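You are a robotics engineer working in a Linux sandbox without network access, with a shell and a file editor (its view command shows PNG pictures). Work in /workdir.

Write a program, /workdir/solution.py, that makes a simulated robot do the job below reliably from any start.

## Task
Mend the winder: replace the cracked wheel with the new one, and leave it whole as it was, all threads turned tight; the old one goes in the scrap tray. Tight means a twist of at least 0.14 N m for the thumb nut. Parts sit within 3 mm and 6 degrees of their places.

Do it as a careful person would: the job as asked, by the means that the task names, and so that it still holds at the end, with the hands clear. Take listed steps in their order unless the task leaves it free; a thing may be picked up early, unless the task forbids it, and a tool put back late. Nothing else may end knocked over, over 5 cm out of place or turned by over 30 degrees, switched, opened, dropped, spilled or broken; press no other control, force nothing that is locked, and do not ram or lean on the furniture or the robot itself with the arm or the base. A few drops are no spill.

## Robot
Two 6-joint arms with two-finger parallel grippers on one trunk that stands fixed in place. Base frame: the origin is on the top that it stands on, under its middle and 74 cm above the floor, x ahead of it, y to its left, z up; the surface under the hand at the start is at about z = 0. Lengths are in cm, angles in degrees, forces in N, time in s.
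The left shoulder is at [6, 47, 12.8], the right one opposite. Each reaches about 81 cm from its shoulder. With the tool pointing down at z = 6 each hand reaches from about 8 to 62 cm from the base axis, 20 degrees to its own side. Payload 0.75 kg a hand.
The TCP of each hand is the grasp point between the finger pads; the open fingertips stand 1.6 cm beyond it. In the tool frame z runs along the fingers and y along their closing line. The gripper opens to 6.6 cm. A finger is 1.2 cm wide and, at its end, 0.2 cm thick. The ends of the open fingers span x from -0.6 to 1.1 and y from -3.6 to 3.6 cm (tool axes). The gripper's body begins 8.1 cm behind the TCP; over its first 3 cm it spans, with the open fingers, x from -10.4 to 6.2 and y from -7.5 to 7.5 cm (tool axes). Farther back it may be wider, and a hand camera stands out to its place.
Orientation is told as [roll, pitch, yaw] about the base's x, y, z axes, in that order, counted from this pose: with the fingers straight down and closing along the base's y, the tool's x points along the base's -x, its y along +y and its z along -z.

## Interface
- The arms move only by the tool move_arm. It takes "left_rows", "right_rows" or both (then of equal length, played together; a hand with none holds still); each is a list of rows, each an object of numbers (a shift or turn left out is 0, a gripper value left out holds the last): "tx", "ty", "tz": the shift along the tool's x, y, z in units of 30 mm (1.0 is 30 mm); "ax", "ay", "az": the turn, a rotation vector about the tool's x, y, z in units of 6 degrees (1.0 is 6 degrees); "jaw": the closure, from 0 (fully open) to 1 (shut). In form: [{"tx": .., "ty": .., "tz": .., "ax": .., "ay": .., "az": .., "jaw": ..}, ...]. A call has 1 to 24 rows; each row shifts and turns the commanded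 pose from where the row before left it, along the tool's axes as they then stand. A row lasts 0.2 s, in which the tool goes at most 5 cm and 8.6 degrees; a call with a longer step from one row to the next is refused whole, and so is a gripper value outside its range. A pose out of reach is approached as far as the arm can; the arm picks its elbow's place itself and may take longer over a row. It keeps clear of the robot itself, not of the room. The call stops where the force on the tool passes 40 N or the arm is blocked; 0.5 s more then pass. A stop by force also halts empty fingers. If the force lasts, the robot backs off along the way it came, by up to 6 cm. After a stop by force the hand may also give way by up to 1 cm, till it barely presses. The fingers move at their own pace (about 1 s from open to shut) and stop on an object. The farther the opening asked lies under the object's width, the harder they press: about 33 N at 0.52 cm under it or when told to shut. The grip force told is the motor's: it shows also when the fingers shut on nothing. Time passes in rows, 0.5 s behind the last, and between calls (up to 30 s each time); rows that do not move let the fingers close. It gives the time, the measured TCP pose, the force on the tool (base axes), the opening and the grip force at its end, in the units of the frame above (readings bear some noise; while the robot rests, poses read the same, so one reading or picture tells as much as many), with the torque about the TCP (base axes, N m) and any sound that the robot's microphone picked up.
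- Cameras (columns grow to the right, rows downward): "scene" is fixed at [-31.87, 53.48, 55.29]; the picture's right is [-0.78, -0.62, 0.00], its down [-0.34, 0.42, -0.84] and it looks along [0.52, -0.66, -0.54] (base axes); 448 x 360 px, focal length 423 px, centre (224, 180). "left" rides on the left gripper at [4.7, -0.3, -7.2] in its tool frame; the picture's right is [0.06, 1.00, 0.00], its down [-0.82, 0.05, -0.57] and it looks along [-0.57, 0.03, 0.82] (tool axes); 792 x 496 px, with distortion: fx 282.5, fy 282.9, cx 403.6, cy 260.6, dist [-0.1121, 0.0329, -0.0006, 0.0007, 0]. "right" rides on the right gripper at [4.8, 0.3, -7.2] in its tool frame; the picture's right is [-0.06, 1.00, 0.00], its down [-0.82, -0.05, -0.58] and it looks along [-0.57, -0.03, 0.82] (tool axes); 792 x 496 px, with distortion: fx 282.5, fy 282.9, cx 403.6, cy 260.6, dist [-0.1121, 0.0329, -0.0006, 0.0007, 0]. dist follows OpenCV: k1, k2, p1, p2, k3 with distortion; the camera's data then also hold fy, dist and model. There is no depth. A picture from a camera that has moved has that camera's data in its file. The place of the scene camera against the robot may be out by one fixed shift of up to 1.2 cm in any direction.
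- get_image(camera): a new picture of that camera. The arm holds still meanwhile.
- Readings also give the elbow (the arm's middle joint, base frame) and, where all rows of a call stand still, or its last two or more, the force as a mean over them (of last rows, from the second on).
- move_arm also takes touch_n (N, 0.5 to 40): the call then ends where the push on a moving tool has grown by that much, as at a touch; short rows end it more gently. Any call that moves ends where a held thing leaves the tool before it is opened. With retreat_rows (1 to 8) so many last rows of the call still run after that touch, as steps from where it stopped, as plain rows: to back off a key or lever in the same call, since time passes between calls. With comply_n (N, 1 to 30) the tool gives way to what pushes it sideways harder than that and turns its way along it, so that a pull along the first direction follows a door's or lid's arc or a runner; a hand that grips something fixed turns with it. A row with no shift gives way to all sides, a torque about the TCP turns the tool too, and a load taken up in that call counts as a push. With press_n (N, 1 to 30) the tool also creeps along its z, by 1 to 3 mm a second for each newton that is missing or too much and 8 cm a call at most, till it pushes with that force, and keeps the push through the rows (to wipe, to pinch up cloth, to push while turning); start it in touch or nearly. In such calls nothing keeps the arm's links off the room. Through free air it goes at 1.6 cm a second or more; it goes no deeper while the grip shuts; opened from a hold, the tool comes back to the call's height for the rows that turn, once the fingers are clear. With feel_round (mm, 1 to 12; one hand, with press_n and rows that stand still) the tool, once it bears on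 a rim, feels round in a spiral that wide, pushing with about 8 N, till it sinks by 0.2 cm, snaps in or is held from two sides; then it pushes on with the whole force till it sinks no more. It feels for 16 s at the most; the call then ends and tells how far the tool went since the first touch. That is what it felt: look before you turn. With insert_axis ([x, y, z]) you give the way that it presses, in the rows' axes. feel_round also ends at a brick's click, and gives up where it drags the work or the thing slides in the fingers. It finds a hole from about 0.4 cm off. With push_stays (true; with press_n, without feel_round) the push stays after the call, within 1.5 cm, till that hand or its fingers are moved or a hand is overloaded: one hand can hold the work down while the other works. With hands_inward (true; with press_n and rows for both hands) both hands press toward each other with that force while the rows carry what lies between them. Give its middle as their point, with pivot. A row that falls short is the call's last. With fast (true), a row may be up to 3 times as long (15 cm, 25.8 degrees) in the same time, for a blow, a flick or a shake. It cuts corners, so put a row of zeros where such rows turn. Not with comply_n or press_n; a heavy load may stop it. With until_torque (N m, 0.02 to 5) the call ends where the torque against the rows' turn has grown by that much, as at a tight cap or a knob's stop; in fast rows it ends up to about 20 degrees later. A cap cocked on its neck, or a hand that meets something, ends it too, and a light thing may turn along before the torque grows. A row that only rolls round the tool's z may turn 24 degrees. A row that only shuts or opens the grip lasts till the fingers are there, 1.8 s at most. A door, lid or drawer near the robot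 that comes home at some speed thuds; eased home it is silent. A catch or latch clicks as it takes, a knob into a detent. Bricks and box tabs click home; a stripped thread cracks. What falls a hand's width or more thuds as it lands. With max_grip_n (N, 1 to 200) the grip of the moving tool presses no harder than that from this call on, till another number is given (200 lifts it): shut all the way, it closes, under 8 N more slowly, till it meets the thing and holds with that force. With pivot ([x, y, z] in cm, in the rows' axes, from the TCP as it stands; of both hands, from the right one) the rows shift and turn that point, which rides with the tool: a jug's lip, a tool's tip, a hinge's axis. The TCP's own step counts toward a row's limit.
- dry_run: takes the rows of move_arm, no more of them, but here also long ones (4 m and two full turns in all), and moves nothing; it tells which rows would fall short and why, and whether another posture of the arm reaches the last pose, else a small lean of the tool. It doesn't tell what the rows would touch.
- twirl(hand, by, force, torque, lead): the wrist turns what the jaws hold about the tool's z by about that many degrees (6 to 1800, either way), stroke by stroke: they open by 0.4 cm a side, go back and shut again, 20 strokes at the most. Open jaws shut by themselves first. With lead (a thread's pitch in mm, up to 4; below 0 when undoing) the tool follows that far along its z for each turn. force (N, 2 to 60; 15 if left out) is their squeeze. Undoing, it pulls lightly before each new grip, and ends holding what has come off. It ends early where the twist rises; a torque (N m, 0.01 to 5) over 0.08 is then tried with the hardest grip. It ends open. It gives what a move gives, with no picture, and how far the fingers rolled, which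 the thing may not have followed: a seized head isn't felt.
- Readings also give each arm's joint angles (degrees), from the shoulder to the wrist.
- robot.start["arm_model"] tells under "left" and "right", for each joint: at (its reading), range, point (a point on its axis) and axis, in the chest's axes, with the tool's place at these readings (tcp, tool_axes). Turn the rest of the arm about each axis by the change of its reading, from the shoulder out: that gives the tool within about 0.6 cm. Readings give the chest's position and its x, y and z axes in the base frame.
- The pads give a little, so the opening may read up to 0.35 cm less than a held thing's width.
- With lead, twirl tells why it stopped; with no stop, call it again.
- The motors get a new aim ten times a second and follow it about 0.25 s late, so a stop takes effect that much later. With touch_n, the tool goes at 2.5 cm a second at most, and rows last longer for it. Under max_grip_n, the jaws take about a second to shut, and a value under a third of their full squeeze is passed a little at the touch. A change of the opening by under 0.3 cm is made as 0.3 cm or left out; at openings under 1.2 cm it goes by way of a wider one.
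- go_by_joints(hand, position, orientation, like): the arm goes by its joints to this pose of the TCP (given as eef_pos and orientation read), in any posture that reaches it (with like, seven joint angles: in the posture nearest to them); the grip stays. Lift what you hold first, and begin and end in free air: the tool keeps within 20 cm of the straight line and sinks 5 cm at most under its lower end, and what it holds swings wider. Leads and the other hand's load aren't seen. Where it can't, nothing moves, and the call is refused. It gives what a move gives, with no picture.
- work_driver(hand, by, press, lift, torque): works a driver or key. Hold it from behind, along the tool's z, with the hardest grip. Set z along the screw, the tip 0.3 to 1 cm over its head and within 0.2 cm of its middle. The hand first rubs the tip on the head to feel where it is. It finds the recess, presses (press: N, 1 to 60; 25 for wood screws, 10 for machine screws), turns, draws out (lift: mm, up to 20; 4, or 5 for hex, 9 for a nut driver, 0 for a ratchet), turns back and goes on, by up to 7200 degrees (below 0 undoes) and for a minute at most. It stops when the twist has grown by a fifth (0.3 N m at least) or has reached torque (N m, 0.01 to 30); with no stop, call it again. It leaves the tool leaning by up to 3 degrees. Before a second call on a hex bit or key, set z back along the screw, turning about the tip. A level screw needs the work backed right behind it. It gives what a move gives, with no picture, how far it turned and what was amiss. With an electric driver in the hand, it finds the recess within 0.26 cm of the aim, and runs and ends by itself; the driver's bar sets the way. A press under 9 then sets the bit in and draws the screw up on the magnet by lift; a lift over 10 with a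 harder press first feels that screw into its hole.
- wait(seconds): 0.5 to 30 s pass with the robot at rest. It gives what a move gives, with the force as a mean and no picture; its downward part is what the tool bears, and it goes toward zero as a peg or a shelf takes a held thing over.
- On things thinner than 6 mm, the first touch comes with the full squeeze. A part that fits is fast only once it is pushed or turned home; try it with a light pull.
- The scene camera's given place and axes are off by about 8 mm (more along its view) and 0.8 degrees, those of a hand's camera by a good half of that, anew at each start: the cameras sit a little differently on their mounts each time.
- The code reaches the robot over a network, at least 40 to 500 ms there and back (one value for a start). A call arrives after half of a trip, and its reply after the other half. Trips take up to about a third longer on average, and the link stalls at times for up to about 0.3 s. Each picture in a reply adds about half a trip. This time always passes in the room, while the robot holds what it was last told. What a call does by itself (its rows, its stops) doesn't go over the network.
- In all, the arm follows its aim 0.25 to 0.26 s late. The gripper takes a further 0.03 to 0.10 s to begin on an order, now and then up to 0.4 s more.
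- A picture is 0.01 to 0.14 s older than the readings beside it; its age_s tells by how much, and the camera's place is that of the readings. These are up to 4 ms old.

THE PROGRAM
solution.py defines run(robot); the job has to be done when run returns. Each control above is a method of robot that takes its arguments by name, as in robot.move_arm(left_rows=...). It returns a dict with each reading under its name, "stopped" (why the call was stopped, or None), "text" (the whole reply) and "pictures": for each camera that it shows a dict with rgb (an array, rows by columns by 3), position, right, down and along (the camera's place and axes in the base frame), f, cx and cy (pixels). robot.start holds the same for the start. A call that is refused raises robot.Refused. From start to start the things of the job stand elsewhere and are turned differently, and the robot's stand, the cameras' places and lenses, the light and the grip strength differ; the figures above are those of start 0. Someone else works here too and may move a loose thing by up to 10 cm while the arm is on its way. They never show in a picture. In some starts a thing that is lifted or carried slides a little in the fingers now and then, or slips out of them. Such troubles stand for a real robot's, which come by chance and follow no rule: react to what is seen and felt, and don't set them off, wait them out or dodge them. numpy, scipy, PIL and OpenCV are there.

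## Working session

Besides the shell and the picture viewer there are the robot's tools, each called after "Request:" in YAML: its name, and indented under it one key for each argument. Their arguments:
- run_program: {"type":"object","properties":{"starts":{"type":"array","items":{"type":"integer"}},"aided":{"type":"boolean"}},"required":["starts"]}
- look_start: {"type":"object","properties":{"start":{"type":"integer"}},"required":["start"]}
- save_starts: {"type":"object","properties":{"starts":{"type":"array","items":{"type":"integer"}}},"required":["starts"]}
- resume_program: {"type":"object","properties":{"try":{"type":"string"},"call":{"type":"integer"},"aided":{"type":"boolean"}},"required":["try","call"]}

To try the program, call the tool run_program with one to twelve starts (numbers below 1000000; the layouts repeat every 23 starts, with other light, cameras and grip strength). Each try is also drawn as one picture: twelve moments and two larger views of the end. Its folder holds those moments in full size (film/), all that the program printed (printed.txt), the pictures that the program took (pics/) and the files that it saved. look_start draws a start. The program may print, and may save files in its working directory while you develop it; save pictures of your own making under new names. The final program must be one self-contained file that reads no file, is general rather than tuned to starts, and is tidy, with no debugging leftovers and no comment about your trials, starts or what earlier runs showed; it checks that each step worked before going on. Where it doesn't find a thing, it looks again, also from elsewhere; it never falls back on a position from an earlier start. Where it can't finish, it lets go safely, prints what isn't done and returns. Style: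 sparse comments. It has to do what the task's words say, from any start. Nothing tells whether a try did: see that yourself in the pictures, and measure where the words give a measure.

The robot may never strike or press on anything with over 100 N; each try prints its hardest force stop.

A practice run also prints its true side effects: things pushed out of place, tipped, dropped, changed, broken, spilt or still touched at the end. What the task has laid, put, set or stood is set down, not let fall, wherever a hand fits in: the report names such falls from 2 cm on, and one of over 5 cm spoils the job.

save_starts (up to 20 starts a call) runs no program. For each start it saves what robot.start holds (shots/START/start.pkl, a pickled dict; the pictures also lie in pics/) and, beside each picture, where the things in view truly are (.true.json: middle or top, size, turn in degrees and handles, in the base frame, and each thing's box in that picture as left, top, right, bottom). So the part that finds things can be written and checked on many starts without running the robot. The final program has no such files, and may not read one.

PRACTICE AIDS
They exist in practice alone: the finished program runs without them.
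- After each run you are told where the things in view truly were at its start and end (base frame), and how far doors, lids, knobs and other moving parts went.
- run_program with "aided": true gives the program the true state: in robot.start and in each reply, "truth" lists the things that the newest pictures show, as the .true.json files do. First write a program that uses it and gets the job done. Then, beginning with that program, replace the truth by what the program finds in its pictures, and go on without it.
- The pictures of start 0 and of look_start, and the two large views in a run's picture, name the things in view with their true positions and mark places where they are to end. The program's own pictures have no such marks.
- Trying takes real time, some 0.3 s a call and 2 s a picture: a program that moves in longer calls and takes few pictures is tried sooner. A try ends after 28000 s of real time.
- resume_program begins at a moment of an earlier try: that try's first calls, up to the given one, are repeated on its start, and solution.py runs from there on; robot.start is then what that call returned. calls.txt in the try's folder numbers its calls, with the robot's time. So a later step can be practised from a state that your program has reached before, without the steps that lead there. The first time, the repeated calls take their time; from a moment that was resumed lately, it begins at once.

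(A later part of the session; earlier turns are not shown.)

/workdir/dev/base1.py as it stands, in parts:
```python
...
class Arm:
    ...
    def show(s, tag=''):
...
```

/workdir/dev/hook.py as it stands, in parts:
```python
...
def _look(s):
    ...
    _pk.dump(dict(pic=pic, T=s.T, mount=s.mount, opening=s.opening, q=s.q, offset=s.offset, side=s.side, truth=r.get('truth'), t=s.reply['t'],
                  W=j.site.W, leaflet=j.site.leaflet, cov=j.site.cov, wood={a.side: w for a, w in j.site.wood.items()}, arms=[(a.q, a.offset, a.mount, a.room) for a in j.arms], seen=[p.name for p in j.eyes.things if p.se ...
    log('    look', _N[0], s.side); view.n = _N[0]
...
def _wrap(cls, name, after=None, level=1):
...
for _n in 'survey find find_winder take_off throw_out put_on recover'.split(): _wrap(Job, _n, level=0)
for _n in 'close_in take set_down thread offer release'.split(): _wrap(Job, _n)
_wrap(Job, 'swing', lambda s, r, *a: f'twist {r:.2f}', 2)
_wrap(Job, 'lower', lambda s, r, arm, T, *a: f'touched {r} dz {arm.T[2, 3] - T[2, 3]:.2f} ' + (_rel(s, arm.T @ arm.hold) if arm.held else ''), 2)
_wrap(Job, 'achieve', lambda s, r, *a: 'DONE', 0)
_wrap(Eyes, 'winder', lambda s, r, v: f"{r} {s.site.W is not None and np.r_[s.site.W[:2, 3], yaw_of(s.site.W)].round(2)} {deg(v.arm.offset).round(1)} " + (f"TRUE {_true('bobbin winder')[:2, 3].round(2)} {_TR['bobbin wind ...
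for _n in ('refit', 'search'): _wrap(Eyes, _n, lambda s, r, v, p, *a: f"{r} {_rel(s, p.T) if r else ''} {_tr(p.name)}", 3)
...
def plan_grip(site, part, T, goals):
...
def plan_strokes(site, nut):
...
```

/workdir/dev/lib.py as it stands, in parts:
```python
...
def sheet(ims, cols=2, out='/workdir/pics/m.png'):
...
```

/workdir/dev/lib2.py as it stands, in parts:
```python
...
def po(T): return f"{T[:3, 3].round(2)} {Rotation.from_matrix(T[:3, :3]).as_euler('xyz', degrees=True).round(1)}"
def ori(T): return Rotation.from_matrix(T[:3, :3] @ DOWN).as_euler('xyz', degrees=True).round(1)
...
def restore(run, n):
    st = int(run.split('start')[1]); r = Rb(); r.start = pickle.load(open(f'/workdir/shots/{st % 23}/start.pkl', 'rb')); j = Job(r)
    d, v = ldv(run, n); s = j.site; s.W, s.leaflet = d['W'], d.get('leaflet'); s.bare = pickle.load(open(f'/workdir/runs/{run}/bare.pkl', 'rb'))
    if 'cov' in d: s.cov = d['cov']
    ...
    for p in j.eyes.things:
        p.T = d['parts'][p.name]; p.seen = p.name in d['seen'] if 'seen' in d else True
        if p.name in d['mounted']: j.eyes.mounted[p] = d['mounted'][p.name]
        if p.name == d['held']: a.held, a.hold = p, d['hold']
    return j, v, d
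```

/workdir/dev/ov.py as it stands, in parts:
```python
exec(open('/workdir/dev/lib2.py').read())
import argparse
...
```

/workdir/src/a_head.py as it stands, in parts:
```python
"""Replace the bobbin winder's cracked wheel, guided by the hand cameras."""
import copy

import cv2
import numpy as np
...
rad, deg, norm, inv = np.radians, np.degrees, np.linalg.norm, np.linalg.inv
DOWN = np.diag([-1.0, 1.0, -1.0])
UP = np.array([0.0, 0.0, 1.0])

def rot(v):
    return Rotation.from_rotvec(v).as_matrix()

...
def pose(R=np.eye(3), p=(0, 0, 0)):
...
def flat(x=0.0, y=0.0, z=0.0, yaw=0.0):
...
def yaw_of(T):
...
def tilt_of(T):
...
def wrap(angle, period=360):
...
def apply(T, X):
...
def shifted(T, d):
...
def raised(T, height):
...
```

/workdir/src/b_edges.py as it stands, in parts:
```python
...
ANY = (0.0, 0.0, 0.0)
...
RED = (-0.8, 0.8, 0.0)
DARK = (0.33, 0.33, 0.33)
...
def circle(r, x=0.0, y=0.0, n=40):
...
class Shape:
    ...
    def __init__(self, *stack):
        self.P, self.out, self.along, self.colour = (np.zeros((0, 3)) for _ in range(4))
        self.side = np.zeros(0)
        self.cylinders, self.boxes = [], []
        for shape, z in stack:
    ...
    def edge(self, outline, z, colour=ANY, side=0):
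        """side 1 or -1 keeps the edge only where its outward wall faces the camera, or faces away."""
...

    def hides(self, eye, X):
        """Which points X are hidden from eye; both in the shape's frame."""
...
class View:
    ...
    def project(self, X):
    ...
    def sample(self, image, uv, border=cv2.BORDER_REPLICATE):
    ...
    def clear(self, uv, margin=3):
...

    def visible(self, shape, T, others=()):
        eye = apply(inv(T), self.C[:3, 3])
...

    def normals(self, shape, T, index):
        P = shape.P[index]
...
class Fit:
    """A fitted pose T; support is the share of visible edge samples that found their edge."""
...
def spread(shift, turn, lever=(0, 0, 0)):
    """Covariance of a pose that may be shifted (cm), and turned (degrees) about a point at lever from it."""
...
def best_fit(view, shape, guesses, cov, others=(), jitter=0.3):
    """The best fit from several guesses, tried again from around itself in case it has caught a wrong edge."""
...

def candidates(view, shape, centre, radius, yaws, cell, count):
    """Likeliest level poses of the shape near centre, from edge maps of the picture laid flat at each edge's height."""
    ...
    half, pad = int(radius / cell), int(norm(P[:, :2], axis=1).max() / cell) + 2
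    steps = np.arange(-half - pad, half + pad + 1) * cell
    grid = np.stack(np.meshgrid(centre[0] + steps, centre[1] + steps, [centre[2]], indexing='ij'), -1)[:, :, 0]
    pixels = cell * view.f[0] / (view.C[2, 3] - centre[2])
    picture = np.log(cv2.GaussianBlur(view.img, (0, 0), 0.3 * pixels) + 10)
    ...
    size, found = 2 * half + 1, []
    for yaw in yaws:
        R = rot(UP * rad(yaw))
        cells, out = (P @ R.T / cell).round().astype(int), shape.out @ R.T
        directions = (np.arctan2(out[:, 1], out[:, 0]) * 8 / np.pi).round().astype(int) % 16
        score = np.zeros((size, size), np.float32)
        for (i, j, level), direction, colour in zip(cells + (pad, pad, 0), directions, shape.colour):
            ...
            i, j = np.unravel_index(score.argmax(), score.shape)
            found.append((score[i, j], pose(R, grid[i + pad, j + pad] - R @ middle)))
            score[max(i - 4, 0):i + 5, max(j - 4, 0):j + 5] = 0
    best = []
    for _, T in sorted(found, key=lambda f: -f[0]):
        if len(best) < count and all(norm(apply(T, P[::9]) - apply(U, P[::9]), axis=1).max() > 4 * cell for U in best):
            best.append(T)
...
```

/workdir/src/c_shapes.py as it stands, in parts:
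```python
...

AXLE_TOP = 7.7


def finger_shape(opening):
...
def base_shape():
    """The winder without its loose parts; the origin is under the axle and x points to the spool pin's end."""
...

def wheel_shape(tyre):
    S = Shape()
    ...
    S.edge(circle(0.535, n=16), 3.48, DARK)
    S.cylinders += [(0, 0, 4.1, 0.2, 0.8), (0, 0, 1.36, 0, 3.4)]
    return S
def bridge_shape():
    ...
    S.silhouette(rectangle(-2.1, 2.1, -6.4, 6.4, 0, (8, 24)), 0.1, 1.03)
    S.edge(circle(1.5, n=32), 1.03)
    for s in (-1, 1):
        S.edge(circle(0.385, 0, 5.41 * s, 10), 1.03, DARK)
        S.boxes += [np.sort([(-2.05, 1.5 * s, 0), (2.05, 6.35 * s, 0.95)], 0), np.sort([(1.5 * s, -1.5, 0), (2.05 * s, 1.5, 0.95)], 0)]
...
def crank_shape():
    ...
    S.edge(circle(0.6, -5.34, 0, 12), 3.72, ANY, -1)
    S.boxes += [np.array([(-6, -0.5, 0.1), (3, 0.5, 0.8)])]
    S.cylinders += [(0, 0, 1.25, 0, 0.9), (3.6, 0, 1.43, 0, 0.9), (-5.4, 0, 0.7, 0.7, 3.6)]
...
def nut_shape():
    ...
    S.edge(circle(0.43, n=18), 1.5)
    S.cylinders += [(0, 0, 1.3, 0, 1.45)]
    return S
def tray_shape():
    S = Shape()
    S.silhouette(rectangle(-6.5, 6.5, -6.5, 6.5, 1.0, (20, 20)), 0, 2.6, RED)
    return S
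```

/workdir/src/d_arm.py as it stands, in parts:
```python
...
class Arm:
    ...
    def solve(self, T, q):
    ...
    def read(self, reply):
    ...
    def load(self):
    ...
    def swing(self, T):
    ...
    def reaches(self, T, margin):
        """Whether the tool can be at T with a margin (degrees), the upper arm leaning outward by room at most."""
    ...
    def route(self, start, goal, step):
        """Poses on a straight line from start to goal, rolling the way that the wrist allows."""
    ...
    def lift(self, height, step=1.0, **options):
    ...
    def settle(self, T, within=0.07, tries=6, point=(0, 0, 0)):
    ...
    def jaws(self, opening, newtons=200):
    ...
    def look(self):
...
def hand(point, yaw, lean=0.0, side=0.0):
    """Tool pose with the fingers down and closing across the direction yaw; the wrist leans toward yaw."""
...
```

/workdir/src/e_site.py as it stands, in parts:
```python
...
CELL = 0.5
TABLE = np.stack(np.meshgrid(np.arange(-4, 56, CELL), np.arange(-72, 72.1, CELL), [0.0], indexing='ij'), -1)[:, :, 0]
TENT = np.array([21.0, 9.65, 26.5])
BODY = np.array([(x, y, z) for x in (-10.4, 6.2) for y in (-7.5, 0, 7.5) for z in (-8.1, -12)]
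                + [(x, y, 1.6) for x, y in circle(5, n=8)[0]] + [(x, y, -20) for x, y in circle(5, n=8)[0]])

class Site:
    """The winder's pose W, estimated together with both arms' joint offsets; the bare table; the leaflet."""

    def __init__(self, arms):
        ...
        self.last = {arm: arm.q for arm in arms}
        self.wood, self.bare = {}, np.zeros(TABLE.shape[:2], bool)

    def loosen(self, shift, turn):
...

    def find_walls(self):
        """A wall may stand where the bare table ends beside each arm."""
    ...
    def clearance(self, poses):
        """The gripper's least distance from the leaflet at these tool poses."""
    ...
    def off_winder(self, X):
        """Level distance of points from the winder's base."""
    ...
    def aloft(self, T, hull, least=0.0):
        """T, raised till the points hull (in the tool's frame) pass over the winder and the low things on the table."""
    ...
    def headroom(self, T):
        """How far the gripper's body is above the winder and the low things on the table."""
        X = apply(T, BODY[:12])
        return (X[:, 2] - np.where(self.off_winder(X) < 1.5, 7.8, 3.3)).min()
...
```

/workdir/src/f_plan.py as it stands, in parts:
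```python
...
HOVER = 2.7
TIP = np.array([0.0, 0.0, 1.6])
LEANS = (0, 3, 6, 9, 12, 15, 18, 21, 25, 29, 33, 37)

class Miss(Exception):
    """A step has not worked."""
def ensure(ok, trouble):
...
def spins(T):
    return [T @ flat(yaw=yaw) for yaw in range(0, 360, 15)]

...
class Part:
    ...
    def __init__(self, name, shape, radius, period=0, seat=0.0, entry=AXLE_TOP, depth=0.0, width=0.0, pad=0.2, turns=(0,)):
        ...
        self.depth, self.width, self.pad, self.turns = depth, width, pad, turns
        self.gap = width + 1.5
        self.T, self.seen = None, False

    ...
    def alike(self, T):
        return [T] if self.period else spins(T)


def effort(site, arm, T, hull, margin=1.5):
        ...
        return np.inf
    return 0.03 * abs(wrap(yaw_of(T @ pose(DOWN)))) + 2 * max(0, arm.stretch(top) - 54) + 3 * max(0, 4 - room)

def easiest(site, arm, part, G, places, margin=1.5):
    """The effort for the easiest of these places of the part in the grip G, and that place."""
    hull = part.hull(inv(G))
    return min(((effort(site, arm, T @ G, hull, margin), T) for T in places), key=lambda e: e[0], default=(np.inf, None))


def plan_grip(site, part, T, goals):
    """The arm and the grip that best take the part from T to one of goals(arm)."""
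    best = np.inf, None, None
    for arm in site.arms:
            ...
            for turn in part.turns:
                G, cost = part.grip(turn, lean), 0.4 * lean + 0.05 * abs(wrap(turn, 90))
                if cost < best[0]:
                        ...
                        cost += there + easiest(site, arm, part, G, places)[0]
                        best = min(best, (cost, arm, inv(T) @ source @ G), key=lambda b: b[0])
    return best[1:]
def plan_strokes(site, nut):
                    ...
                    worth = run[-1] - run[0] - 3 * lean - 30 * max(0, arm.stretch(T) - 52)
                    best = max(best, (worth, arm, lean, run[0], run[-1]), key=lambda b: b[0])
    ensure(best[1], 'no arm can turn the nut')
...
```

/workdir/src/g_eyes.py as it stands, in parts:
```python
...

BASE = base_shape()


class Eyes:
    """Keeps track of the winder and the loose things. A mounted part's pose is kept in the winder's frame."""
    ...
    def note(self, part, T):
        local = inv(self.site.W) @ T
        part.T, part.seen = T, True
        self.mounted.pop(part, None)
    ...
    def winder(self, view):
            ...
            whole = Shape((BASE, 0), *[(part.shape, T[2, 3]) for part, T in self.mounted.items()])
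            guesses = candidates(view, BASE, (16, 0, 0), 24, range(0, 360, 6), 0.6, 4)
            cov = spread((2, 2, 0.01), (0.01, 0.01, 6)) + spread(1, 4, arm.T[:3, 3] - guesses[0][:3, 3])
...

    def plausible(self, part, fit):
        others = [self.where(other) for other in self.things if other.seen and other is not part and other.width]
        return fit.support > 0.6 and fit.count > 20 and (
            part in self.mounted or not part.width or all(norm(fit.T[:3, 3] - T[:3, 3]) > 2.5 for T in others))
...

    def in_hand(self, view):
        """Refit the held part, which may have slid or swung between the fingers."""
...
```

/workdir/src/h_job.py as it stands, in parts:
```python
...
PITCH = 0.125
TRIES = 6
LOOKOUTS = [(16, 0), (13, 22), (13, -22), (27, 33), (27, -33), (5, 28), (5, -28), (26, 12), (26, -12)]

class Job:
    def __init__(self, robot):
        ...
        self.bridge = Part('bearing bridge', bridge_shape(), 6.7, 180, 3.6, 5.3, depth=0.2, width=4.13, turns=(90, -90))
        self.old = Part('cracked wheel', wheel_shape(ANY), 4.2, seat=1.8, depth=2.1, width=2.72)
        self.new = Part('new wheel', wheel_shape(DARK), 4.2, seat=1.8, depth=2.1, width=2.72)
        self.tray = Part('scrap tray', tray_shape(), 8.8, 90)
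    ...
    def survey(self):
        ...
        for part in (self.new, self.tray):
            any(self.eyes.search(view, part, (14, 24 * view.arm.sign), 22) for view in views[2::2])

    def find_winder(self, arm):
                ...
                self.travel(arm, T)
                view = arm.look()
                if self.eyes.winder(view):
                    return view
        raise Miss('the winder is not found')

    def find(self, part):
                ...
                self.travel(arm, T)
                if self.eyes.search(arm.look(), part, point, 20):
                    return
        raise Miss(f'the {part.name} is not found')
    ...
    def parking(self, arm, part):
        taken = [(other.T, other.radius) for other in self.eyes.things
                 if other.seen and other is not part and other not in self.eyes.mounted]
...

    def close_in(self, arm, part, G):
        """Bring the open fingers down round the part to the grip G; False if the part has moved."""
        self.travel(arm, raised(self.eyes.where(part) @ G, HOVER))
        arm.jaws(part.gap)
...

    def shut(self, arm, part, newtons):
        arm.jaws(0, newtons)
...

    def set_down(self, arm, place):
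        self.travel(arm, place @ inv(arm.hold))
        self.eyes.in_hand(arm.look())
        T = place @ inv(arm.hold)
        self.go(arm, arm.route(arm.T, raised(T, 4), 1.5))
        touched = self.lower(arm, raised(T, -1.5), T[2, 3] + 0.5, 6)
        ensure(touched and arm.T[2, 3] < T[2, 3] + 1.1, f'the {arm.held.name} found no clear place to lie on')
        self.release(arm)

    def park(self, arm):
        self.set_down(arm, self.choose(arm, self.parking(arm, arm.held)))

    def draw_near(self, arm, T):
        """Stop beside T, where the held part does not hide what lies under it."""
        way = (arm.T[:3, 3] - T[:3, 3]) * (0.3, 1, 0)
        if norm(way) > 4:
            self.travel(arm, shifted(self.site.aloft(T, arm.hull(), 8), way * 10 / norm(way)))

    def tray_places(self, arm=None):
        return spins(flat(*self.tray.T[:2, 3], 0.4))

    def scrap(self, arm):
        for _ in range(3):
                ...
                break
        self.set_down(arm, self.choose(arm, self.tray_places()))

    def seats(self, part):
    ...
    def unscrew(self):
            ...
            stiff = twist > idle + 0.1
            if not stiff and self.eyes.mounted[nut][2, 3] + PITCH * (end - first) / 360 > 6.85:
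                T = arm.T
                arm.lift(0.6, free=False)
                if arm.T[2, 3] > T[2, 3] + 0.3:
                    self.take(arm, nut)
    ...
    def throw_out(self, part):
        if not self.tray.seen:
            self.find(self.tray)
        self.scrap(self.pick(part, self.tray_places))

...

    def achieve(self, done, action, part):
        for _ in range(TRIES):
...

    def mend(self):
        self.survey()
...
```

```bash
cd /workdir && cp -r src src_bak1 && cat > dev/sub.py <<'EOF'
def sub(path, *pairs):
    path = path if '/' in path else '/workdir/src/' + path
    s = open(path).read()
    for old, new in pairs:
        if isinstance(old, tuple):
            assert s.count(old[0]) == 1, (s.count(old[0]), old[0]); i = s.index(old[0]); j = s.index(old[1], i + 1) if old[1] else len(s)
            s = s[:i] + new + s[j:]
        else:
            assert s.count(old) == 1, (s.count(old), old); s = s.replace(old, new)
    open(path, 'w').write(s)
EOF
python - <<'EOF'
exec(open('/workdir/dev/sub.py').read())
sub('b_edges.py',
("        self.side = np.zeros(0)\n", "        self.side, self.skin, self.tint, self.leeway = np.zeros(0), np.zeros((0, 3)), (0, 0), 0\n"),
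("    def hides(self, eye, X):", '''    def paint(self, points, z, tint, leeway):
        """Points on the top, and the chroma that they show."""
        self.skin, self.tint, self.leeway = np.c_[points, np.full(len(points), z)], tint, leeway

    def hides(self, eye, X):'''),
(("    def visible(self, shape", "    def normals"), '''    def exposed(self, X, others):
        ok = self.clear(self.project(X))
        for other, T in others:
            ok &= ~other.hides(apply(inv(T), self.C[:3, 3]), apply(inv(T), X))
        return ok

    def visible(self, shape, T, others=()):
        facing = ((apply(inv(T), self.C[:3, 3]) - shape.P) * shape.out).sum(1)
        return np.flatnonzero((shape.side * facing >= 0) & self.exposed(apply(T, shape.P), [(shape, T), *others]))

    def off_colour(self, shape, T, others=()):
        X = apply(T, shape.skin)
        X = X[self.exposed(X, others)]
        if len(X) < 3:
            return False
        log = np.log(self.sample(self.img, self.project(X)[None])[0] + 5)
        return norm(np.median(log[:, :2] - log[:, 1:], 0) - shape.tint) > shape.leeway

'''),
(("def candidates(", "    steps = np.arange(-half - pad"), '''def candidates(view, shape, centre, radius, attitudes, cell, count):
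    """Likeliest poses of the shape in these attitudes near centre, from the picture laid flat at each edge's height."""
    middle = np.r_[(shape.P.min(0) + shape.P.max(0))[:2] / 2, 0]
    half, pad = int(radius / cell), int(norm(shape.P - middle, axis=1).max() / cell) + 2
'''),
("centre[1] + steps, [centre[2]], indexing", "centre[1] + steps, [0.0], indexing"),
("(view.C[2, 3] - centre[2])", "view.C[2, 3]"),
(("    for yaw in yaws:\n        R = rot", "        score = np.zeros"), '''    for A in attitudes:
        A = shifted(A, -A[:3, :3] @ middle * (1, 1, 0))
        cells, out = (apply(A, shape.P) / cell).round().astype(int), np.cross(shape.along @ A[:3, :3].T, UP)
        out *= np.sign((out * (shape.out @ A[:3, :3].T)).sum(1))[:, None]
        directions = (np.arctan2(out[:, 1], out[:, 0]) * 8 / np.pi).round().astype(int) % 16
'''),
("pose(R, grid[i + pad, j + pad] - R @ middle)", "shifted(A, grid[i + pad, j + pad])"),
("    best = []\n", "    best, P = [], shape.P[::9]\n"),
("norm(apply(T, P[::9]) - apply(U, P[::9]), axis=1)", "norm(apply(T, P) - apply(U, P), axis=1)"),
)
sub('c_shapes.py',
("def wheel_shape(tyre):", "def wheel_shape(tyre, tint):"),
("    S.cylinders += [(0, 0, 4.1,", "    S.paint(np.r_[circle(0.95, n=8)[0], circle(2.6, n=8)[0]], [3.48] * 8 + [1] * 8, tint, 0.22)\n    S.cylinders += [(0, 0, 4.1,"),
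("    S.edge(circle(1.5, n=32), 1.03)\n", "    S.edge(circle(1.5, n=32), 1.03)\n    S.paint([(x, y) for x in (-1.2, 1.2) for y in (-5, -3.7, -2.4, 2.4, 3.7, 5)], 1.03, (-0.32, 0.18), 0.27)\n"),
("    S.boxes += [np.array([(-6,", "    S.paint(np.r_[circle(0.8, 3.6, 0, 6)[0], circle(0.9, n=6)[0], [(-2, 0), (-3, 0)]], 1, STEEL, 0.2)\n    S.boxes += [np.array([(-6,"),
("    S.cylinders += [(0, 0, 1.3, 0, 1.45)]", "    S.paint(circle(0.87, n=12)[0], 1.5, (0.28, 1.0), 0.45)\n    S.cylinders += [(0, 0, 1.3, 0, 1.45)]"),
("AXLE_TOP = 7.7\n", "AXLE_TOP = 7.7\nSTEEL, BRASS = (0.03, 0.04), (0.16, 0.45)\n"),
)
sub('e_site.py',
(("BODY = np.array(", "\n\nclass Site"), '''UNDERSIDE = np.array([(x, y, -5.5) for x in (-3.5, 3.5) for y in (-7.5, 0, 7.5)]
                     + [(x, y, z) for x, z in ((-10.4, -9.3), (6.2, -6.5)) for y in (-2.3, 2.3)])
BODY = np.array([*UNDERSIDE, *(UNDERSIDE - 4 * UP)] + [(x, y, z) for x, y in circle(5, n=8)[0] for z in (1.6, -20)])
'''),
("        self.wood, self.bare = {}, np.zeros(TABLE.shape[:2], bool)\n", "        self.wood, self.bare, self.free = {}, np.zeros(TABLE.shape[:2], bool), np.zeros(TABLE.shape[:2])\n"),
("    def find_walls(self):", '''    def chart(self, outlines):
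        """Each cell's distance from the nearest thing on the map or in these outlines."""
        bare = self.bare.astype(np.uint8)
        for X in outlines + [apply(self.W, BASE.P)]:
            cv2.fillConvexPoly(bare, cv2.convexHull(np.int32((X - TABLE[0, 0])[:, 1::-1] / CELL + 0.5)), 0)
        self.free = cv2.distanceTransform(np.pad(bare, 1), cv2.DIST_L2, 5)[1:-1, 1:-1] * CELL

    def space(self, X):
        i, j = np.moveaxis((X - TABLE[0, 0])[..., :2] / CELL + 0.5, -1, 0).astype(int)
        return self.free[np.clip(i, 0, len(self.free) - 1), np.clip(j, 0, self.free.shape[1] - 1)]

    def find_walls(self):'''),
(("        X = apply(T, BODY[:12])", None), '''        X = apply(T, UNDERSIDE)
        return (X[:, 2] - np.where(self.off_winder(X) < 1.5, 7.2, np.where(self.space(X) < 1.5, 3.3, 0))).min()

    def parking(self, arm, footprint):
        """Places for a thing on the bare table, each with a cost: near, roomy and easy to get to is best."""
        spots, axle = TABLE[::3, ::3].reshape(-1, 3), self.W[:3, 3]
        x, y = spots[:, 0] - 6, 47 - spots[:, 1] * arm.sign
        spots = spots[(self.space(spots) > 3) & (abs(np.hypot(x, y) - 37) < 15) & (y > 0) & (x > 4)]
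        turns = [flat(yaw=yaw) for yaw in range(0, 360, 15)]
        room = np.array([self.space(spots[:, None] + apply(T, footprint)).min(1) for T in turns]).T
        way = axle + (spots - axle)[:, None] * np.linspace(0, 1, 12)[:, None]
        cost = norm(spots - axle, axis=1) * (0.15 + 0.1 * np.maximum(0, 4 - self.space(way)).mean(1))
        cost += np.maximum(0, 20 - 0.24 * spots[:, 1] * arm.sign - spots[:, 0])
        cost += [4 * max(0, 5 - self.clearance([hand(spot + UP * 2, 0)])) for spot in spots]
        cost = np.where(room > 1.2, cost[:, None] + 2 * np.maximum(0, 4 - room), np.inf)
        places = []
        for _ in range(6):
            if (cost < np.inf).any():
                k = cost.min(1).argmin()
                places += [(c, shifted(T, spots[k])) for c, T in zip(cost[k], turns) if c < np.inf]
                cost[norm(spots - spots[k], axis=1) < 4] = np.inf
        return sorted(places, key=first)
'''),
)
sub('a_head.py', ("def rot(v):", "def first(pair):\n    return pair[0]\n\n\ndef rot(v):"))
sub('c_shapes.py', ("2.6, RED)\n    return S\n", "2.6, RED)\n    return S\n\n\nBASE = base_shape()\n"))
sub('f_plan.py',
("    return [T @ flat(yaw=yaw) for yaw in range(0, 360, 15)]", "    return [(0, T @ flat(yaw=yaw)) for yaw in range(0, 360, 15)]"),
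("        return [T] if self.period else spins(T)\n", '''        return [(0, T @ flat(yaw=yaw)) for yaw in range(0, 360, self.period or 15)]

    def footprint(self):
        return np.r_[self.shape.P[::4], np.c_[circle(self.gap / 2 + 0.5, n=8)[0], np.zeros(8)]]

    def attitudes(self, floor, tilts=(0,)):
        """Ways in which the part may lie with its lowest point at the height floor."""
        base, found = np.r_[self.shape.P, self.shape.P * (1, 1, 0)], []
        for tilt in tilts:
            for way in circle(1, n=12)[1] if tilt else [(0, 0)]:
                R = rot(np.r_[way, 0] * rad(tilt))
                T = pose(R, UP * (floor - (base @ R[2]).min()))
                found += [flat(yaw=yaw) @ T for yaw in np.arange(0, self.period or 1, 7.5)]
        return found
'''),
("    return 0.03 * abs(wrap(yaw_of(T @ pose(DOWN)))) + 2 *", "    upright = T @ pose(DOWN)\n    return 0.03 * abs(wrap(yaw_of(upright))) + 0.15 * tilt_of(upright) + 2 *"),
(("    hull = part.hull(inv(G))\n    return min(", "\n\ndef plan_grip"), '''    hull, best = part.hull(inv(G)), (np.inf, None)
    for cost, T in places:
        if cost < best[0]:
            best = min(best, (cost + effort(site, arm, T @ G, hull, margin), T), key=first)
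    return best
'''),
("0.4 * lean + 0.05 * abs(wrap(turn, 90))", "0.2 * lean + 0.05 * abs(wrap(turn, 90))"),
("inv(T) @ source @ G), key=lambda b: b[0])", "inv(T) @ source @ G), key=first)"),
("run[0], run[-1]), key=lambda b: b[0])", "run[0], run[-1]), key=first)"),
("        self.gap = width + 1.5\n", "        self.gap = width + min(1.5, 0.42 * width)\n"),
("29, 33, 37)", "29, 33, 37, 40)"),
)
sub('g_eyes.py',
("BASE = base_shape()\n\n\n", ""),
(("        local = inv(self.site.W) @ T\n", "        part.T, part.seen = T"), '''        if tilt_of(T) < 5:
            top = UP * part.shape.P[:, 2].mean()
            T = flat(*apply(T, top) - top, yaw_of(T))
        local = inv(self.site.W) @ T
'''),
("candidates(view, BASE, (16, 0, 0), 24, range(0, 360, 6), 0.6, 4)", "candidates(view, BASE, (16, 0), 24, [flat(yaw=yaw) for yaw in range(0, 360, 6)], 0.6, 4)"),
(("    def plausible(self", "    def in_hand"), '''    def outlines(self, but=None):
        return [apply(part.T, part.shape.P) for part in self.things if part.seen and part is not but and part not in self.mounted]

    def plausible(self, view, part, fit, support=0.6):
        others = [self.where(other) for other in self.things if other.seen and other is not part and other.width]
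        if part.width and any(norm(fit.T[:3, 3] - T[:3, 3]) < 0.6 for T in others):
            return False
        return (fit.support > support and fit.count > 20 and -1.2 < fit.T[2, 3] < 9
                and not view.off_colour(part.shape, fit.T, self.cover(view.arm, part)))

    def refit(self, view, part):
        """Refit a thing near its last place."""
        cov = spread((0.08, 0.08, 0.4), (1.5, 1.5, 5)) if part in self.mounted else spread((1, 1, 0.6), (4, 4, 6))
        fit = best_fit(view, part.shape, [self.where(part)], cov, self.cover(view.arm, part))
        if self.plausible(view, part, fit):
            self.note(part, fit.T)
            return True
        return False

    def search(self, view, part, centre, radius, fallen=True):
        """Look for a thing within radius of centre: on the table, and if it may have fallen, on the axle or aslant."""
        self.mounted.pop(part, None)
        rounds, axle = [(centre, radius, part.attitudes(0.4), 6)], self.site.W[:2, 3]
        if fallen and part.width:
            rounds += [(axle, 1, part.attitudes(part.seat + 0.3), 3), (axle, 11, part.attitudes(2.5), 6),
                       (centre, 11, part.attitudes(0.7, (12, 25, 38, 50)), 10)]
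        best = Fit(None)
        for middle, reach, attitudes, slack in rounds:
            if best.support < 0.8:
                for T in candidates(view, part.shape, middle, reach, attitudes, 0.2 + 0.045 * part.radius, slack):
                    cov = spread((1.5, 1.5, 0.15 * slack), (slack, slack, 8))
                    fit = best_fit(view, part.shape, [T], cov, self.cover(view.arm))
                    if fit.merit > best.merit and self.plausible(view, part, fit, 0.62):
                        best = fit
        if best.merit:
            self.note(part, best.T)
        return best.merit > 0

    def map_table(self, view):
        """Bring the map up to date round the held part."""
        view = copy.copy(view)
        view.mask = view.mask.copy()
        outline = cv2.convexHull(view.project(apply(view.arm.T, view.arm.hull())).astype(np.int32))
        cv2.fillConvexPoly(view.mask, outline, 1)
        view.mask = cv2.dilate(view.mask, np.ones((21, 21), np.uint8))
        self.site.map_table(view)
        self.site.chart(self.outlines())

'''),
)
EOF
grep -n "key=lambda" src/*.py | cut -c1-150
```

```text
src/b_edges.py:237:    best, anchor = max(fits, key=lambda f: f[0].merit)
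src/b_edges.py:240:        again = max((fit_shape(view, shape, T, cov, others, anchor=anchor) for T in around), key=lambda f: f.merit)
src/b_edges.py:241:        best, gain = max(best, again, key=lambda f: f.merit), again.merit - best.merit
src/b_edges.py:289:    for _, T in sorted(found, key=lambda f: -f[0]):
src/d_arm.py:176:        best = max((fit_shape(view, shape, T, cov, (), (24, 16, 10, 6, 4, 2, 2), np.eye(4)) for T in guesses), key=lambda f: f.count)
src/f_plan.py:131:    return max(options, key=lambda o: o[:2])[2]
src/h_job.py:105:        for point in sorted(LOOKOUTS + [last], key=lambda p: norm(np.subtract(p, last))):
```

```bash
cd /workdir && python - <<'EOF'
exec(open('/workdir/dev/sub.py').read())
sub('f_plan.py', ("        return [(0, T @ flat(yaw=yaw)) for yaw in range(0, 360, self.period or 15)]\n", "        return [(0, T)] if self.period else spins(T)\n"))
sub('g_eyes.py',
(("        rounds, axle = [", "    def map_table"), '''        rounds, axle = [(centre, radius, part.attitudes(0.4))], self.site.W[:2, 3]
        if fallen and part.width:
            rounds += [(axle, 1, part.attitudes(part.seat + 0.3)), (axle, 11, part.attitudes(2.5)),
                       (centre, 11, part.attitudes(0.7, (12, 25, 38, 50)))]
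        best = Fit(None)
        for middle, reach, attitudes in rounds:
            if best.support < 0.8:
                count = min(10, 4 + len(attitudes) // 12)
                for T in candidates(view, part.shape, middle, reach, attitudes, 0.2 + 0.045 * part.radius, count):
                    fit = best_fit(view, part.shape, [T], spread((1.5, 1.5, 0.9), 7), self.cover(view.arm))
                    if fit.merit > best.merit and self.plausible(view, part, fit):
                        best = fit
        if best.merit:
            turn = yaw_of(inv(best.T) @ part.T) if part.period and part.T is not None else 0
            self.note(part, best.T @ flat(yaw=turn - wrap(turn, part.period or 360)))
        return best.merit > 0

'''),
("def plausible(self, view, part, fit, support=0.6):", "def plausible(self, view, part, fit):"),
("fit.support > support and", "fit.support > 0.6 and"),
)
sub('h_job.py',
("wheel_shape(ANY)", "wheel_shape(ANY, BRASS)"), ("wheel_shape(DARK)", "wheel_shape(DARK, STEEL)"),
("TRIES = 6\n", "TRIES = 7\n"),
("(14, 24 * view.arm.sign), 22) for view in views[2::2])\n", "(14, 24 * view.arm.sign), 22, False) for view in views[2::2])\n        site.chart(self.eyes.outlines())\n"),
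("                if self.eyes.search(arm.look(), part, point, 20):\n", "                view = arm.look()\n                if norm(point - self.site.W[:2, 3]) < 12:\n                    self.eyes.winder(view)\n                if self.eyes.search(view, part, point, 20):\n"),
(("        taken = [(other.T", "    def close_in"), '''        self.site.chart(self.eyes.outlines(part))
        return self.site.parking(arm, part.footprint())

'''),
(("        self.travel(arm, raised(self.eyes.where(part) @ G, HOVER))", "    def shut"), '''        over = flat(z=HOVER) @ G
        self.travel(arm, self.eyes.where(part) @ over)
        arm.jaws(part.gap)
        if self.sight(arm, part) > 1.5 or effort(self.site, arm, part.T @ G, part.hull(inv(G)), 0.5) == np.inf:
            return False
        self.go(arm, arm.route(arm.T, part.T @ over, 1.5))
        if self.sight(arm, part) > 1:
            return False
        T = part.T @ G
        arm.settle(part.T @ over, 0.1, 3)
        self.lower(arm, T, T[2, 3] + 0.2, 10)
        ensure(arm.T[2, 3] < T[2, 3] + 0.5, f'the fingers met something over the {part.name}')
        arm.settle(T, 0.1, 3)
        return True

'''),
(("    def set_down(self", "    def draw_near"), '''    def set_down(self, arm, place):
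        T = place @ inv(arm.hold)
        self.go(arm, arm.route(arm.T, raised(T, 4), 1.5))
        touched = self.lower(arm, raised(T, -1.5), T[2, 3] + 0.5, 6)
        ensure(touched and arm.T[2, 3] < T[2, 3] + 1.1, f'the {arm.held.name} found no clear place to lie on')
        self.release(arm)

    def carry(self, arm, place):
        self.travel(arm, place @ inv(arm.hold))
        view = arm.look()
        self.eyes.in_hand(view)
        self.eyes.map_table(view)

    def park(self, arm):
        for _ in range(4):
            place = self.choose(arm, self.parking(arm, arm.held))
            self.carry(arm, place)
            if self.site.space(apply(place, arm.held.footprint())).min() > 0.7:
                return self.set_down(arm, self.choose(arm, [(0, place)]))
        raise Miss(f'there is no room for the {arm.held.name}')

'''),
("        self.set_down(arm, self.choose(arm, self.tray_places()))\n", "        place = self.choose(arm, self.tray_places())\n        self.carry(arm, place)\n        self.set_down(arm, place)\n"),
("arm.lift(0.6, free=False)\n                if arm.T[2, 3] > T[2, 3] + 0.3:", "arm.lift(0.8, free=False)\n                if arm.T[2, 3] > T[2, 3] + 0.55:"),
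("(end - first) / 360 > 6.85:", "(end - first) / 360 > 6.95:"),
(("    def achieve(self", None), '''    def next_step(self):
        """What is to be done next, and with which part; None once the job is done."""
        stack = [self.new, self.bridge, self.crank, self.nut]
        for part in stack[::-1] + [self.old]:
            if not part.seen and part.T is not None:
                return self.find, part
        sound = 0 if self.old in self.eyes.mounted else [self.seated(part) for part in stack + [self.tray]].index(False)
        for part in stack[:sound:-1]:
            if not self.parked(part):
                return self.take_off, part
        for part in (self.tray, self.new):
            if not part.seen:
                return self.find, part
        if not self.scrapped(self.old):
            return self.throw_out, self.old
        return (self.put_on, stack[sound]) if sound < len(stack) else None

    def inspect(self):
        """A last look at the tray and at the winder."""
        for part, others in ((self.tray, [self.old]), (self.nut, [self.crank, self.bridge])):
            arm = self.arms[int(self.tray.T[1, 3] < 0)]
            view = self.look_at(arm, self.eyes.where(part)[:2, 3])

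    def mend(self):
        self.survey()
        tries = Counter()
        while step := self.next_step():
            action, part = step
            tries[step] += 1
            ensure(tries[step] <= TRIES, f'the {part.name} could not be brought to its place')
            try:
                action(part)
            except (Miss, self.robot.Refused) as trouble:
                print('Trying again:', trouble)
                self.recover()
        self.rest(self.busy)


def run(robot):
    job = Job(robot)
    try:
        job.mend()
        print('The winder is mended and the cracked wheel is in the scrap tray.')
    except (Miss, robot.Refused) as trouble:
        job.recover()
        print('Not done:', trouble)
'''),
("        if not self.tray.seen:\n            self.find(self.tray)\n", ""),
)
sub('h_job.py', (("    def inspect(self):", "    def mend"), ""))
sub('a_head.py', ("import copy\n", "import copy\nfrom collections import Counter\n"))
sub('/workdir/dev/hook.py', ("_wrap(Job, 'achieve', lambda s, r, *a: 'DONE', 0)\n", ""), ("close_in take set_down thread", "close_in take carry set_down thread"),
 ("W=j.site.W, leaflet", "W=j.site.W, bare=j.site.bare, leaflet"))
sub('/workdir/dev/lib2.py', ("s.bare = pickle.load(open(f'/workdir/runs/{run}/bare.pkl', 'rb'))", "s.bare = d['bare'] if 'bare' in d else pickle.load(open(f'/workdir/runs/{run}/bare.pkl', 'rb'))"),
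 ("    return j, v, d", "    if s.W is not None: s.chart(j.eyes.outlines())\n    return j, v, d"), ("if 'seen' in d else True", "if 'seen' in d else p.T is not None and p.name != d['held']"))
sub('/workdir/dev/ov.py', ("wheel_shape(ANY)", "wheel_shape(ANY, BRASS)"), ("wheel_shape(DARK)", "wheel_shape(DARK, STEEL)"))
EOF
cat > dev/t4.py <<'EOF'
exec(open('/workdir/dev/lib2.py').read())
ims=[]
for st in (14,2,20,4,8,9):
    run=f'021_start{st}'; j,v,d=restore(run,8); s=j.site
    for a,r in zip(j.arms,{14:(10,8.5),2:(4.5,14),20:(4,5.5),4:(8.5,7.25),8:(8.5,9),9:(8.5,10)}[st]): a.room=r
    t=time.time(); arm,lean,f,l=plan_strokes(s,j.nut); print(st,'strokes',arm.side,lean,round(f),round(l))
    k=3; im=cv2.resize((s.bare*120+60).astype('uint8'),None,fx=k,fy=k,interpolation=0); im=np.dstack([im]*3)
    def draw(X,c):
        for p in (X-TABLE[0,0])[:,:2]/CELL*k+1: cv2.circle(im,(int(p[1]),int(p[0])),1,c,-1)
    draw(apply(s.W,BASE.P),(0,200,0))
    for X in j.eyes.outlines(): draw(X,(255,0,0))
    for p in (j.nut,j.crank,j.bridge):
        T=j.eyes.where(p)
        if p is j.nut: G=p.grip(0,lean)
        else: arm,G=plan_grip(s,p,T,lambda a:j.parking(a,p))
        if not arm: print('  no grip',p.name); continue
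        c,U=easiest(s,arm,p,G,j.parking(arm,p),.5)
        print('  ',p.name,arm.side,ori(T@G),round(c,1),U is not None and (U[:2,3],round(yaw_of(U))),f'{time.time()-t:.1f}s'); t=time.time()
        if U is None: continue
        j.eyes.note(p,U); draw(apply(U,p.shape.P),(255,255,0))
    for p,g in ((j.old,j.tray_places),(j.new,lambda a:j.seats(j.new)),(j.bridge,lambda a:j.seats(j.bridge)),(j.crank,lambda a:j.seats(j.crank))):
        s.chart(j.eyes.outlines()); T=j.eyes.where(p); arm,G=plan_grip(s,p,T,g); print('  ',p.name,arm and (arm.side,ori(T@G)),f'{time.time()-t:.1f}s'); t=time.time()
    im=im[::-1,::-1].copy(); cv2.putText(im,str(st),(4,18),0,.6,(255,255,0),2); ims.append(im)
sheet(ims,2)
EOF
python dev/t4.py
```

```text
14 strokes left 0 -225 55
   thumb nut left [ -0.1   0.1 -85.4] 9.7 (array([29., 33.]), 0) 0.3s
   crank left [  0.    0.  -85.4] 11.7 (array([42.5, 31.5]), 0) 23.7s
   bearing bridge left [0.  0.  4.6] 12.8 (array([36.5, 40.5]), -90) 0.5s
   cracked wheel ('left', array([0. , 0. , 4.6])) 0.1s
   new wheel ('right', array([-9.6, 14. , -2.2])) 0.9s
   bearing bridge ('left', array([ 0.,  0., -0.])) 0.0s
   crank ('left', array([0., 0., 0.])) 0.1s
2 strokes left 0 -228 52
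   thumb nut left [   0.4    0.  -109.5] 11.1 (array([39.5, 28.5]), 0) 0.2s
   crank right [ 0.   0.  70.5] 12.2 (array([ 23. , -19.5]), -165) 11.8s
   bearing bridge left [  0.    0.  -19.5] 13.5 (array([41. , 37.5]), -90) 2.1s
   cracked wheel ('left', array([ 0. ,  0. , -4.5])) 0.1s
   new wheel ('right', array([-0.4, -0.7,  0. ])) 0.4s
   bearing bridge ('left', array([ 0.,  0., -0.])) 0.0s
   crank ('right', array([ 0.,  0., 15.])) 0.1s
20 strokes left 18 -43 72
   thumb nut left [  0.1  17.8 -68. ] 11.2 (array([23. , 10.5]), 0) 0.7s
   crank right [ -0.  18. -44.] 17.1 (array([ 33.5, -31.5]), -45) 5.5s
   bearing bridge left [ 0.  9. 22.] 12.3 (array([30.5, 31.5]), -90) 2.3s
   cracked wheel ('left', array([0., 9., 7.])) 0.2s
   new wheel ('right', array([-0.9, 24.2, 29.6])) 0.4s
   bearing bridge ('left', array([ 0.,  9., -0.])) 0.0s
   crank ('right', array([  0.,  18., -21.])) 0.3s
4 strokes left 21 -22 53
   thumb nut left [  0.2  21.  -84.8] 13.6 (array([26., 12.]), 0) 0.4s
   crank left [ 0.  29.  71.2] 15.5 (array([33.5, 25.5]), -135) 1.8s
   bearing bridge left [ 0.  18.   5.2] 18.3 (array([36.5, 37.5]), -90) 1.1s
   cracked wheel ('left', array([ 0. , 18. ,  5.2])) 0.3s
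   new wheel ('right', array([ 0.2, 20.9,  0.1])) 0.8s
   bearing bridge ('left', array([ 0., 18., -0.])) 0.1s
   crank ('left', array([-0., 29., 21.])) 0.5s
8 strokes left 0 -229 51
   thumb nut left [ -0.4   0.3 -92.9] 6.7 (array([24.5, 19.5]), 0) 0.3s
   crank left [  0.    0.  -80.9] 10.0 (array([23. , 31.5]), -15) 9.1s
   bearing bridge left [ 0.   0.  -2.9] 13.4 (array([35. , 34.5]), -120) 0.8s
   cracked wheel ('left', array([ 0. , 12. , -2.9])) 0.5s
   new wheel ('right', array([-0.7,  2.2, -0. ])) 0.2s
   bearing bridge ('left', array([  0.,   0., -30.])) 0.0s
   crank ('left', array([ 0.,  0., -3.])) 0.1s
9 strokes right 12 -84 61
   thumb nut right [  0.1  12.2 104.7] 8.0 (array([ 21.5, -22.5]), 0) 1.0s
   crank right [  0.    6.  -75.3] 12.2 (array([ 20., -30.]), -150) 5.7s
   bearing bridge right [ 0.   3.  14.7] 21.3 (array([ 26. , -37.5]), 0) 1.7s
   cracked wheel ('right', array([ 0. , 15. , -0.3])) 0.4s
   new wheel None 0.1s
   bearing bridge ('right', array([  0.,   3., -90.])) 0.0s
   crank ('right', array([ 0.,  6., 30.])) 0.2s
```

View /workdir/pics/m.png

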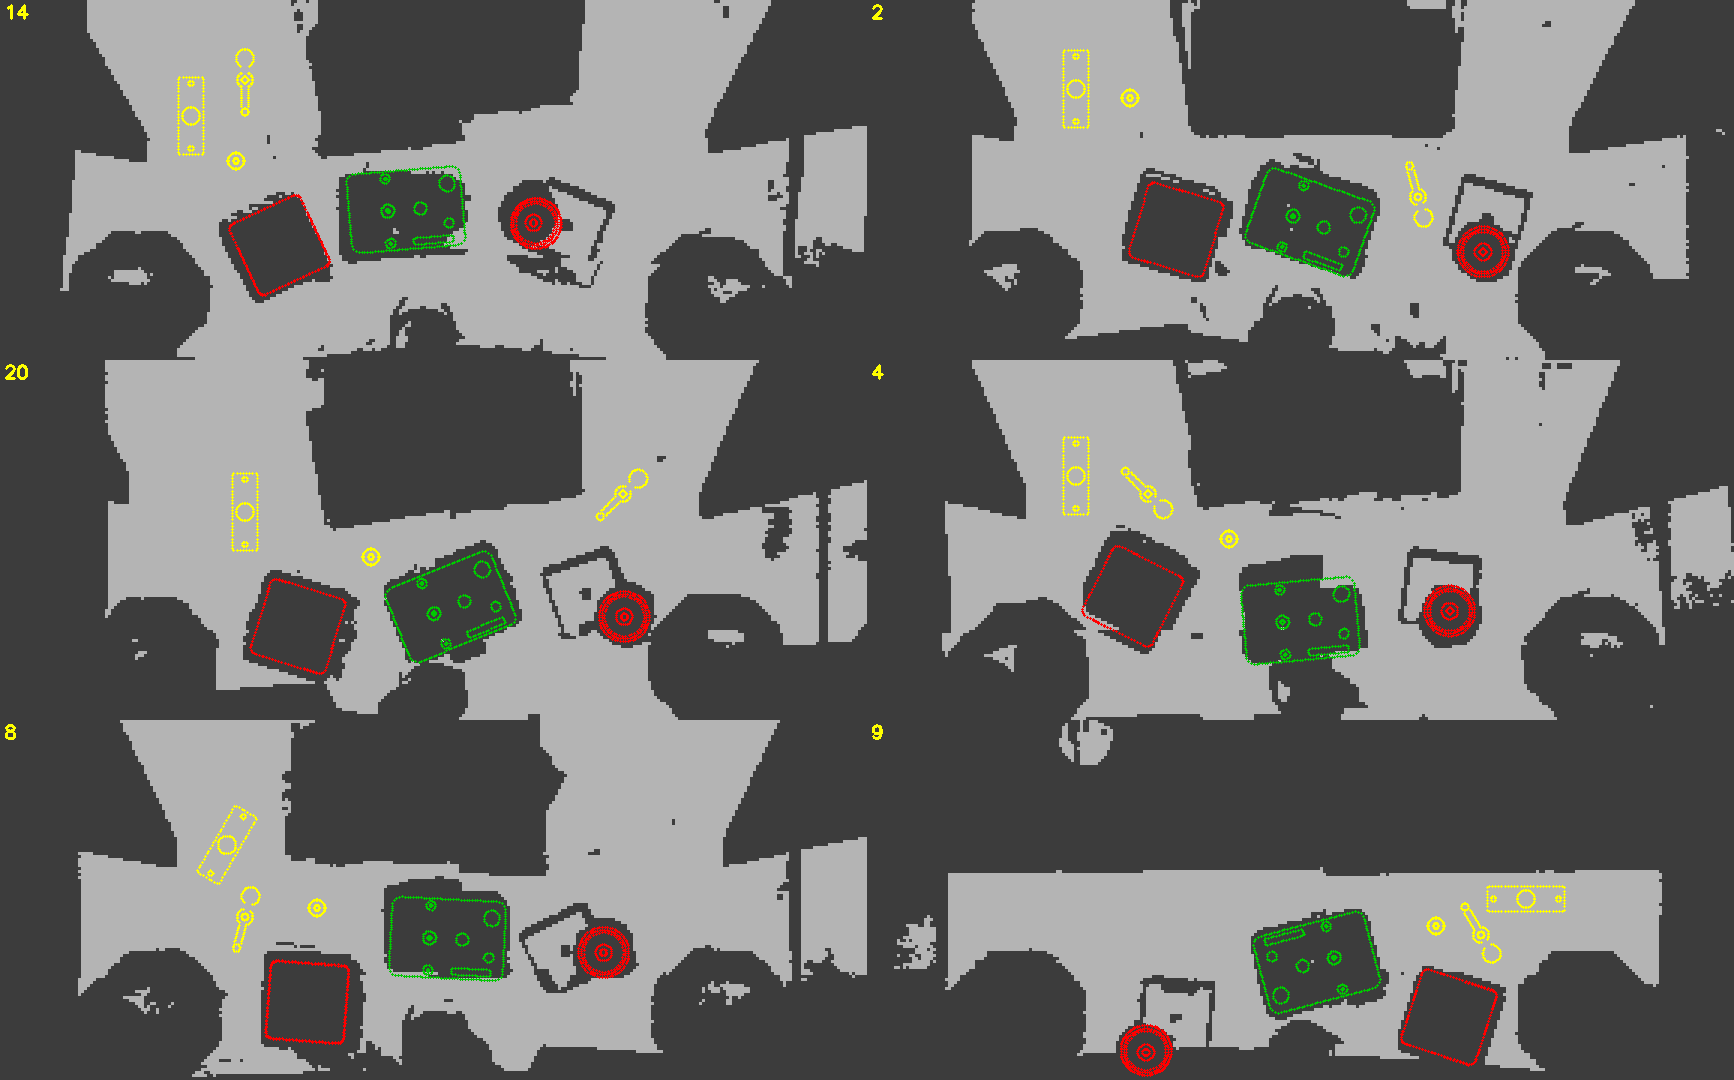

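```bash
cd /workdir && cat > dev/t5.py <<'EOF'
exec(open('/workdir/dev/lib2.py').read())
j,v,d=restore('021_start9',8); s=j.site; a=j.arms[0]; a.room=8.5; p=j.new
print(po(p.T), deg(a.offset), deg(a.limits).T)
for lean in (29,33,37,40,45):
  for c,U in spins(p.T):
    T=U@p.grip(0,lean); top=s.aloft(T,p.hull(inv(p.grip(0,lean))),HOVER)
    if deg(a.swing(T))<78:
        out=[]
        for V in (T,top):
            sw=a.swing(V); roll=wrap(deg(sw)+yaw_of(V@pose(DOWN))); q=a.solve(V,np.r_[sw,rad([0,80,0,100,roll])]); out+=[deg(q).round(0), round(-30*np.sin(q[1])*np.sin(q[0]),1), a.reaches(V,1.5)]
        print(lean,ori(T),round(tilt_of(T@pose(DOWN))),*out,round(s.headroom(T),1))
EOF
python dev/t5.py; python dev/ov.py 021_start9 3 -r -c 1; python - <<'EOF'
from PIL import Image
a=Image.open('/workdir/pics/m.png'); b=Image.open('/workdir/runs/021_start9/film/01_%s'%[f for f in __import__('os').listdir('/workdir/runs/021_start9/film') if f.startswith('01_')][0][3:])
print(b.size); W=Image.new('RGB',(a.width+b.width*2,max(a.height,b.height*2))); W.paste(a,(0,0)); W.paste(b.resize((b.width*2,b.height*2),Image.BICUBIC),(a.width,0)); W.save('/workdir/pics/m.png')
EOF
```

```text
[ 0.85 25.79  0.83] [-0.8 -7.1  0.1] [0. 0. 0. 0. 0. 0.] [[-175. -104.    2. -175. -105. -175.]
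 [ 175.   70.  178.  175.  126.  175.]]
37 [-0.9 29.9 -0.4] 30 [ 75.  -9. 146.  36.  56.  51.] 4.6 False [ 75. -18. 141.  31.  68.  60.] 9.0 False 3.9
37 [-3.  30.3 13.4] 30 [ 74. -15. 152.  42.  50.  59.] 7.7 True [ 74. -25. 146.  35.  62.  70.] 12.3 False 3.5
37 [-4.9 31.1 27.3] 31 [ 75. -23. 159.  47.  41.  68.] 11.1 False [ 75. -33. 152.  37.  54.  84.] 15.9 False 3.2
40 [-0.9 32.9 -0.5] 33 [ 73.  -8. 146.  38.  58.  47.] 3.8 True [ 73. -17. 141.  34.  70.  57.] 8.2 True 3.6
40 [-3.1 33.3 13.2] 33 [ 71. -14. 153.  45.  51.  53.] 6.8 True [ 71. -24. 147.  38.  63.  65.] 11.6 False 3.2
40 [-5.1 34.1 27. ] 34 [ 72. -21. 159.  52.  43.  61.] 10.4 False [ 72. -33. 153.  41.  56.  78.] 15.4 False 2.8
40 [-6.9 35.3 40.9] 36 [ 78. -29. 165.  57.  32.  74.] 14.4 False [ 78. -42. 158.  39.  46.  97.] 19.6 False 2.1
40 [  1.3  32.9 -14.2] 33 [ 76.  -2. 139.  31.  64.  42.] 0.9 False [ 76. -10. 135.  29.  76.  49.] 5.1 False 3.4
45 [-1.  37.9 -0.6] 38 [ 69.  -4. 146.  41.  61.  41.] 2.2 True [ 69. -14. 141.  37.  72.  51.] 6.8 True 2.9
45 [-3.3 38.3 12.8] 38 [ 66. -11. 153.  49.  54.  44.] 5.2 True [ 66. -22. 148.  43.  66.  58.] 10.3 False 2.5
45 [-5.5 39.1 26.4] 39 [ 66. -19. 161.  59.  47.  49.] 8.7 False [ 66. -31. 155.  47.  58.  68.] 14.2 False 2.2
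45 [-7.3 40.3 40.1] 41 [ 71. -27. 168.  69.  36.  57.] 13.0 False [ 71. -42. 161.  48.  48.  84.] 18.9 False 0.8
45 [  1.4  37.9 -14. ] 38 [ 73.   1. 138.  34.  67.  38.] -0.6 True [ 73.  -7. 134.  32.  78.  45.] 3.7 True 2.8
(640, 400)
```

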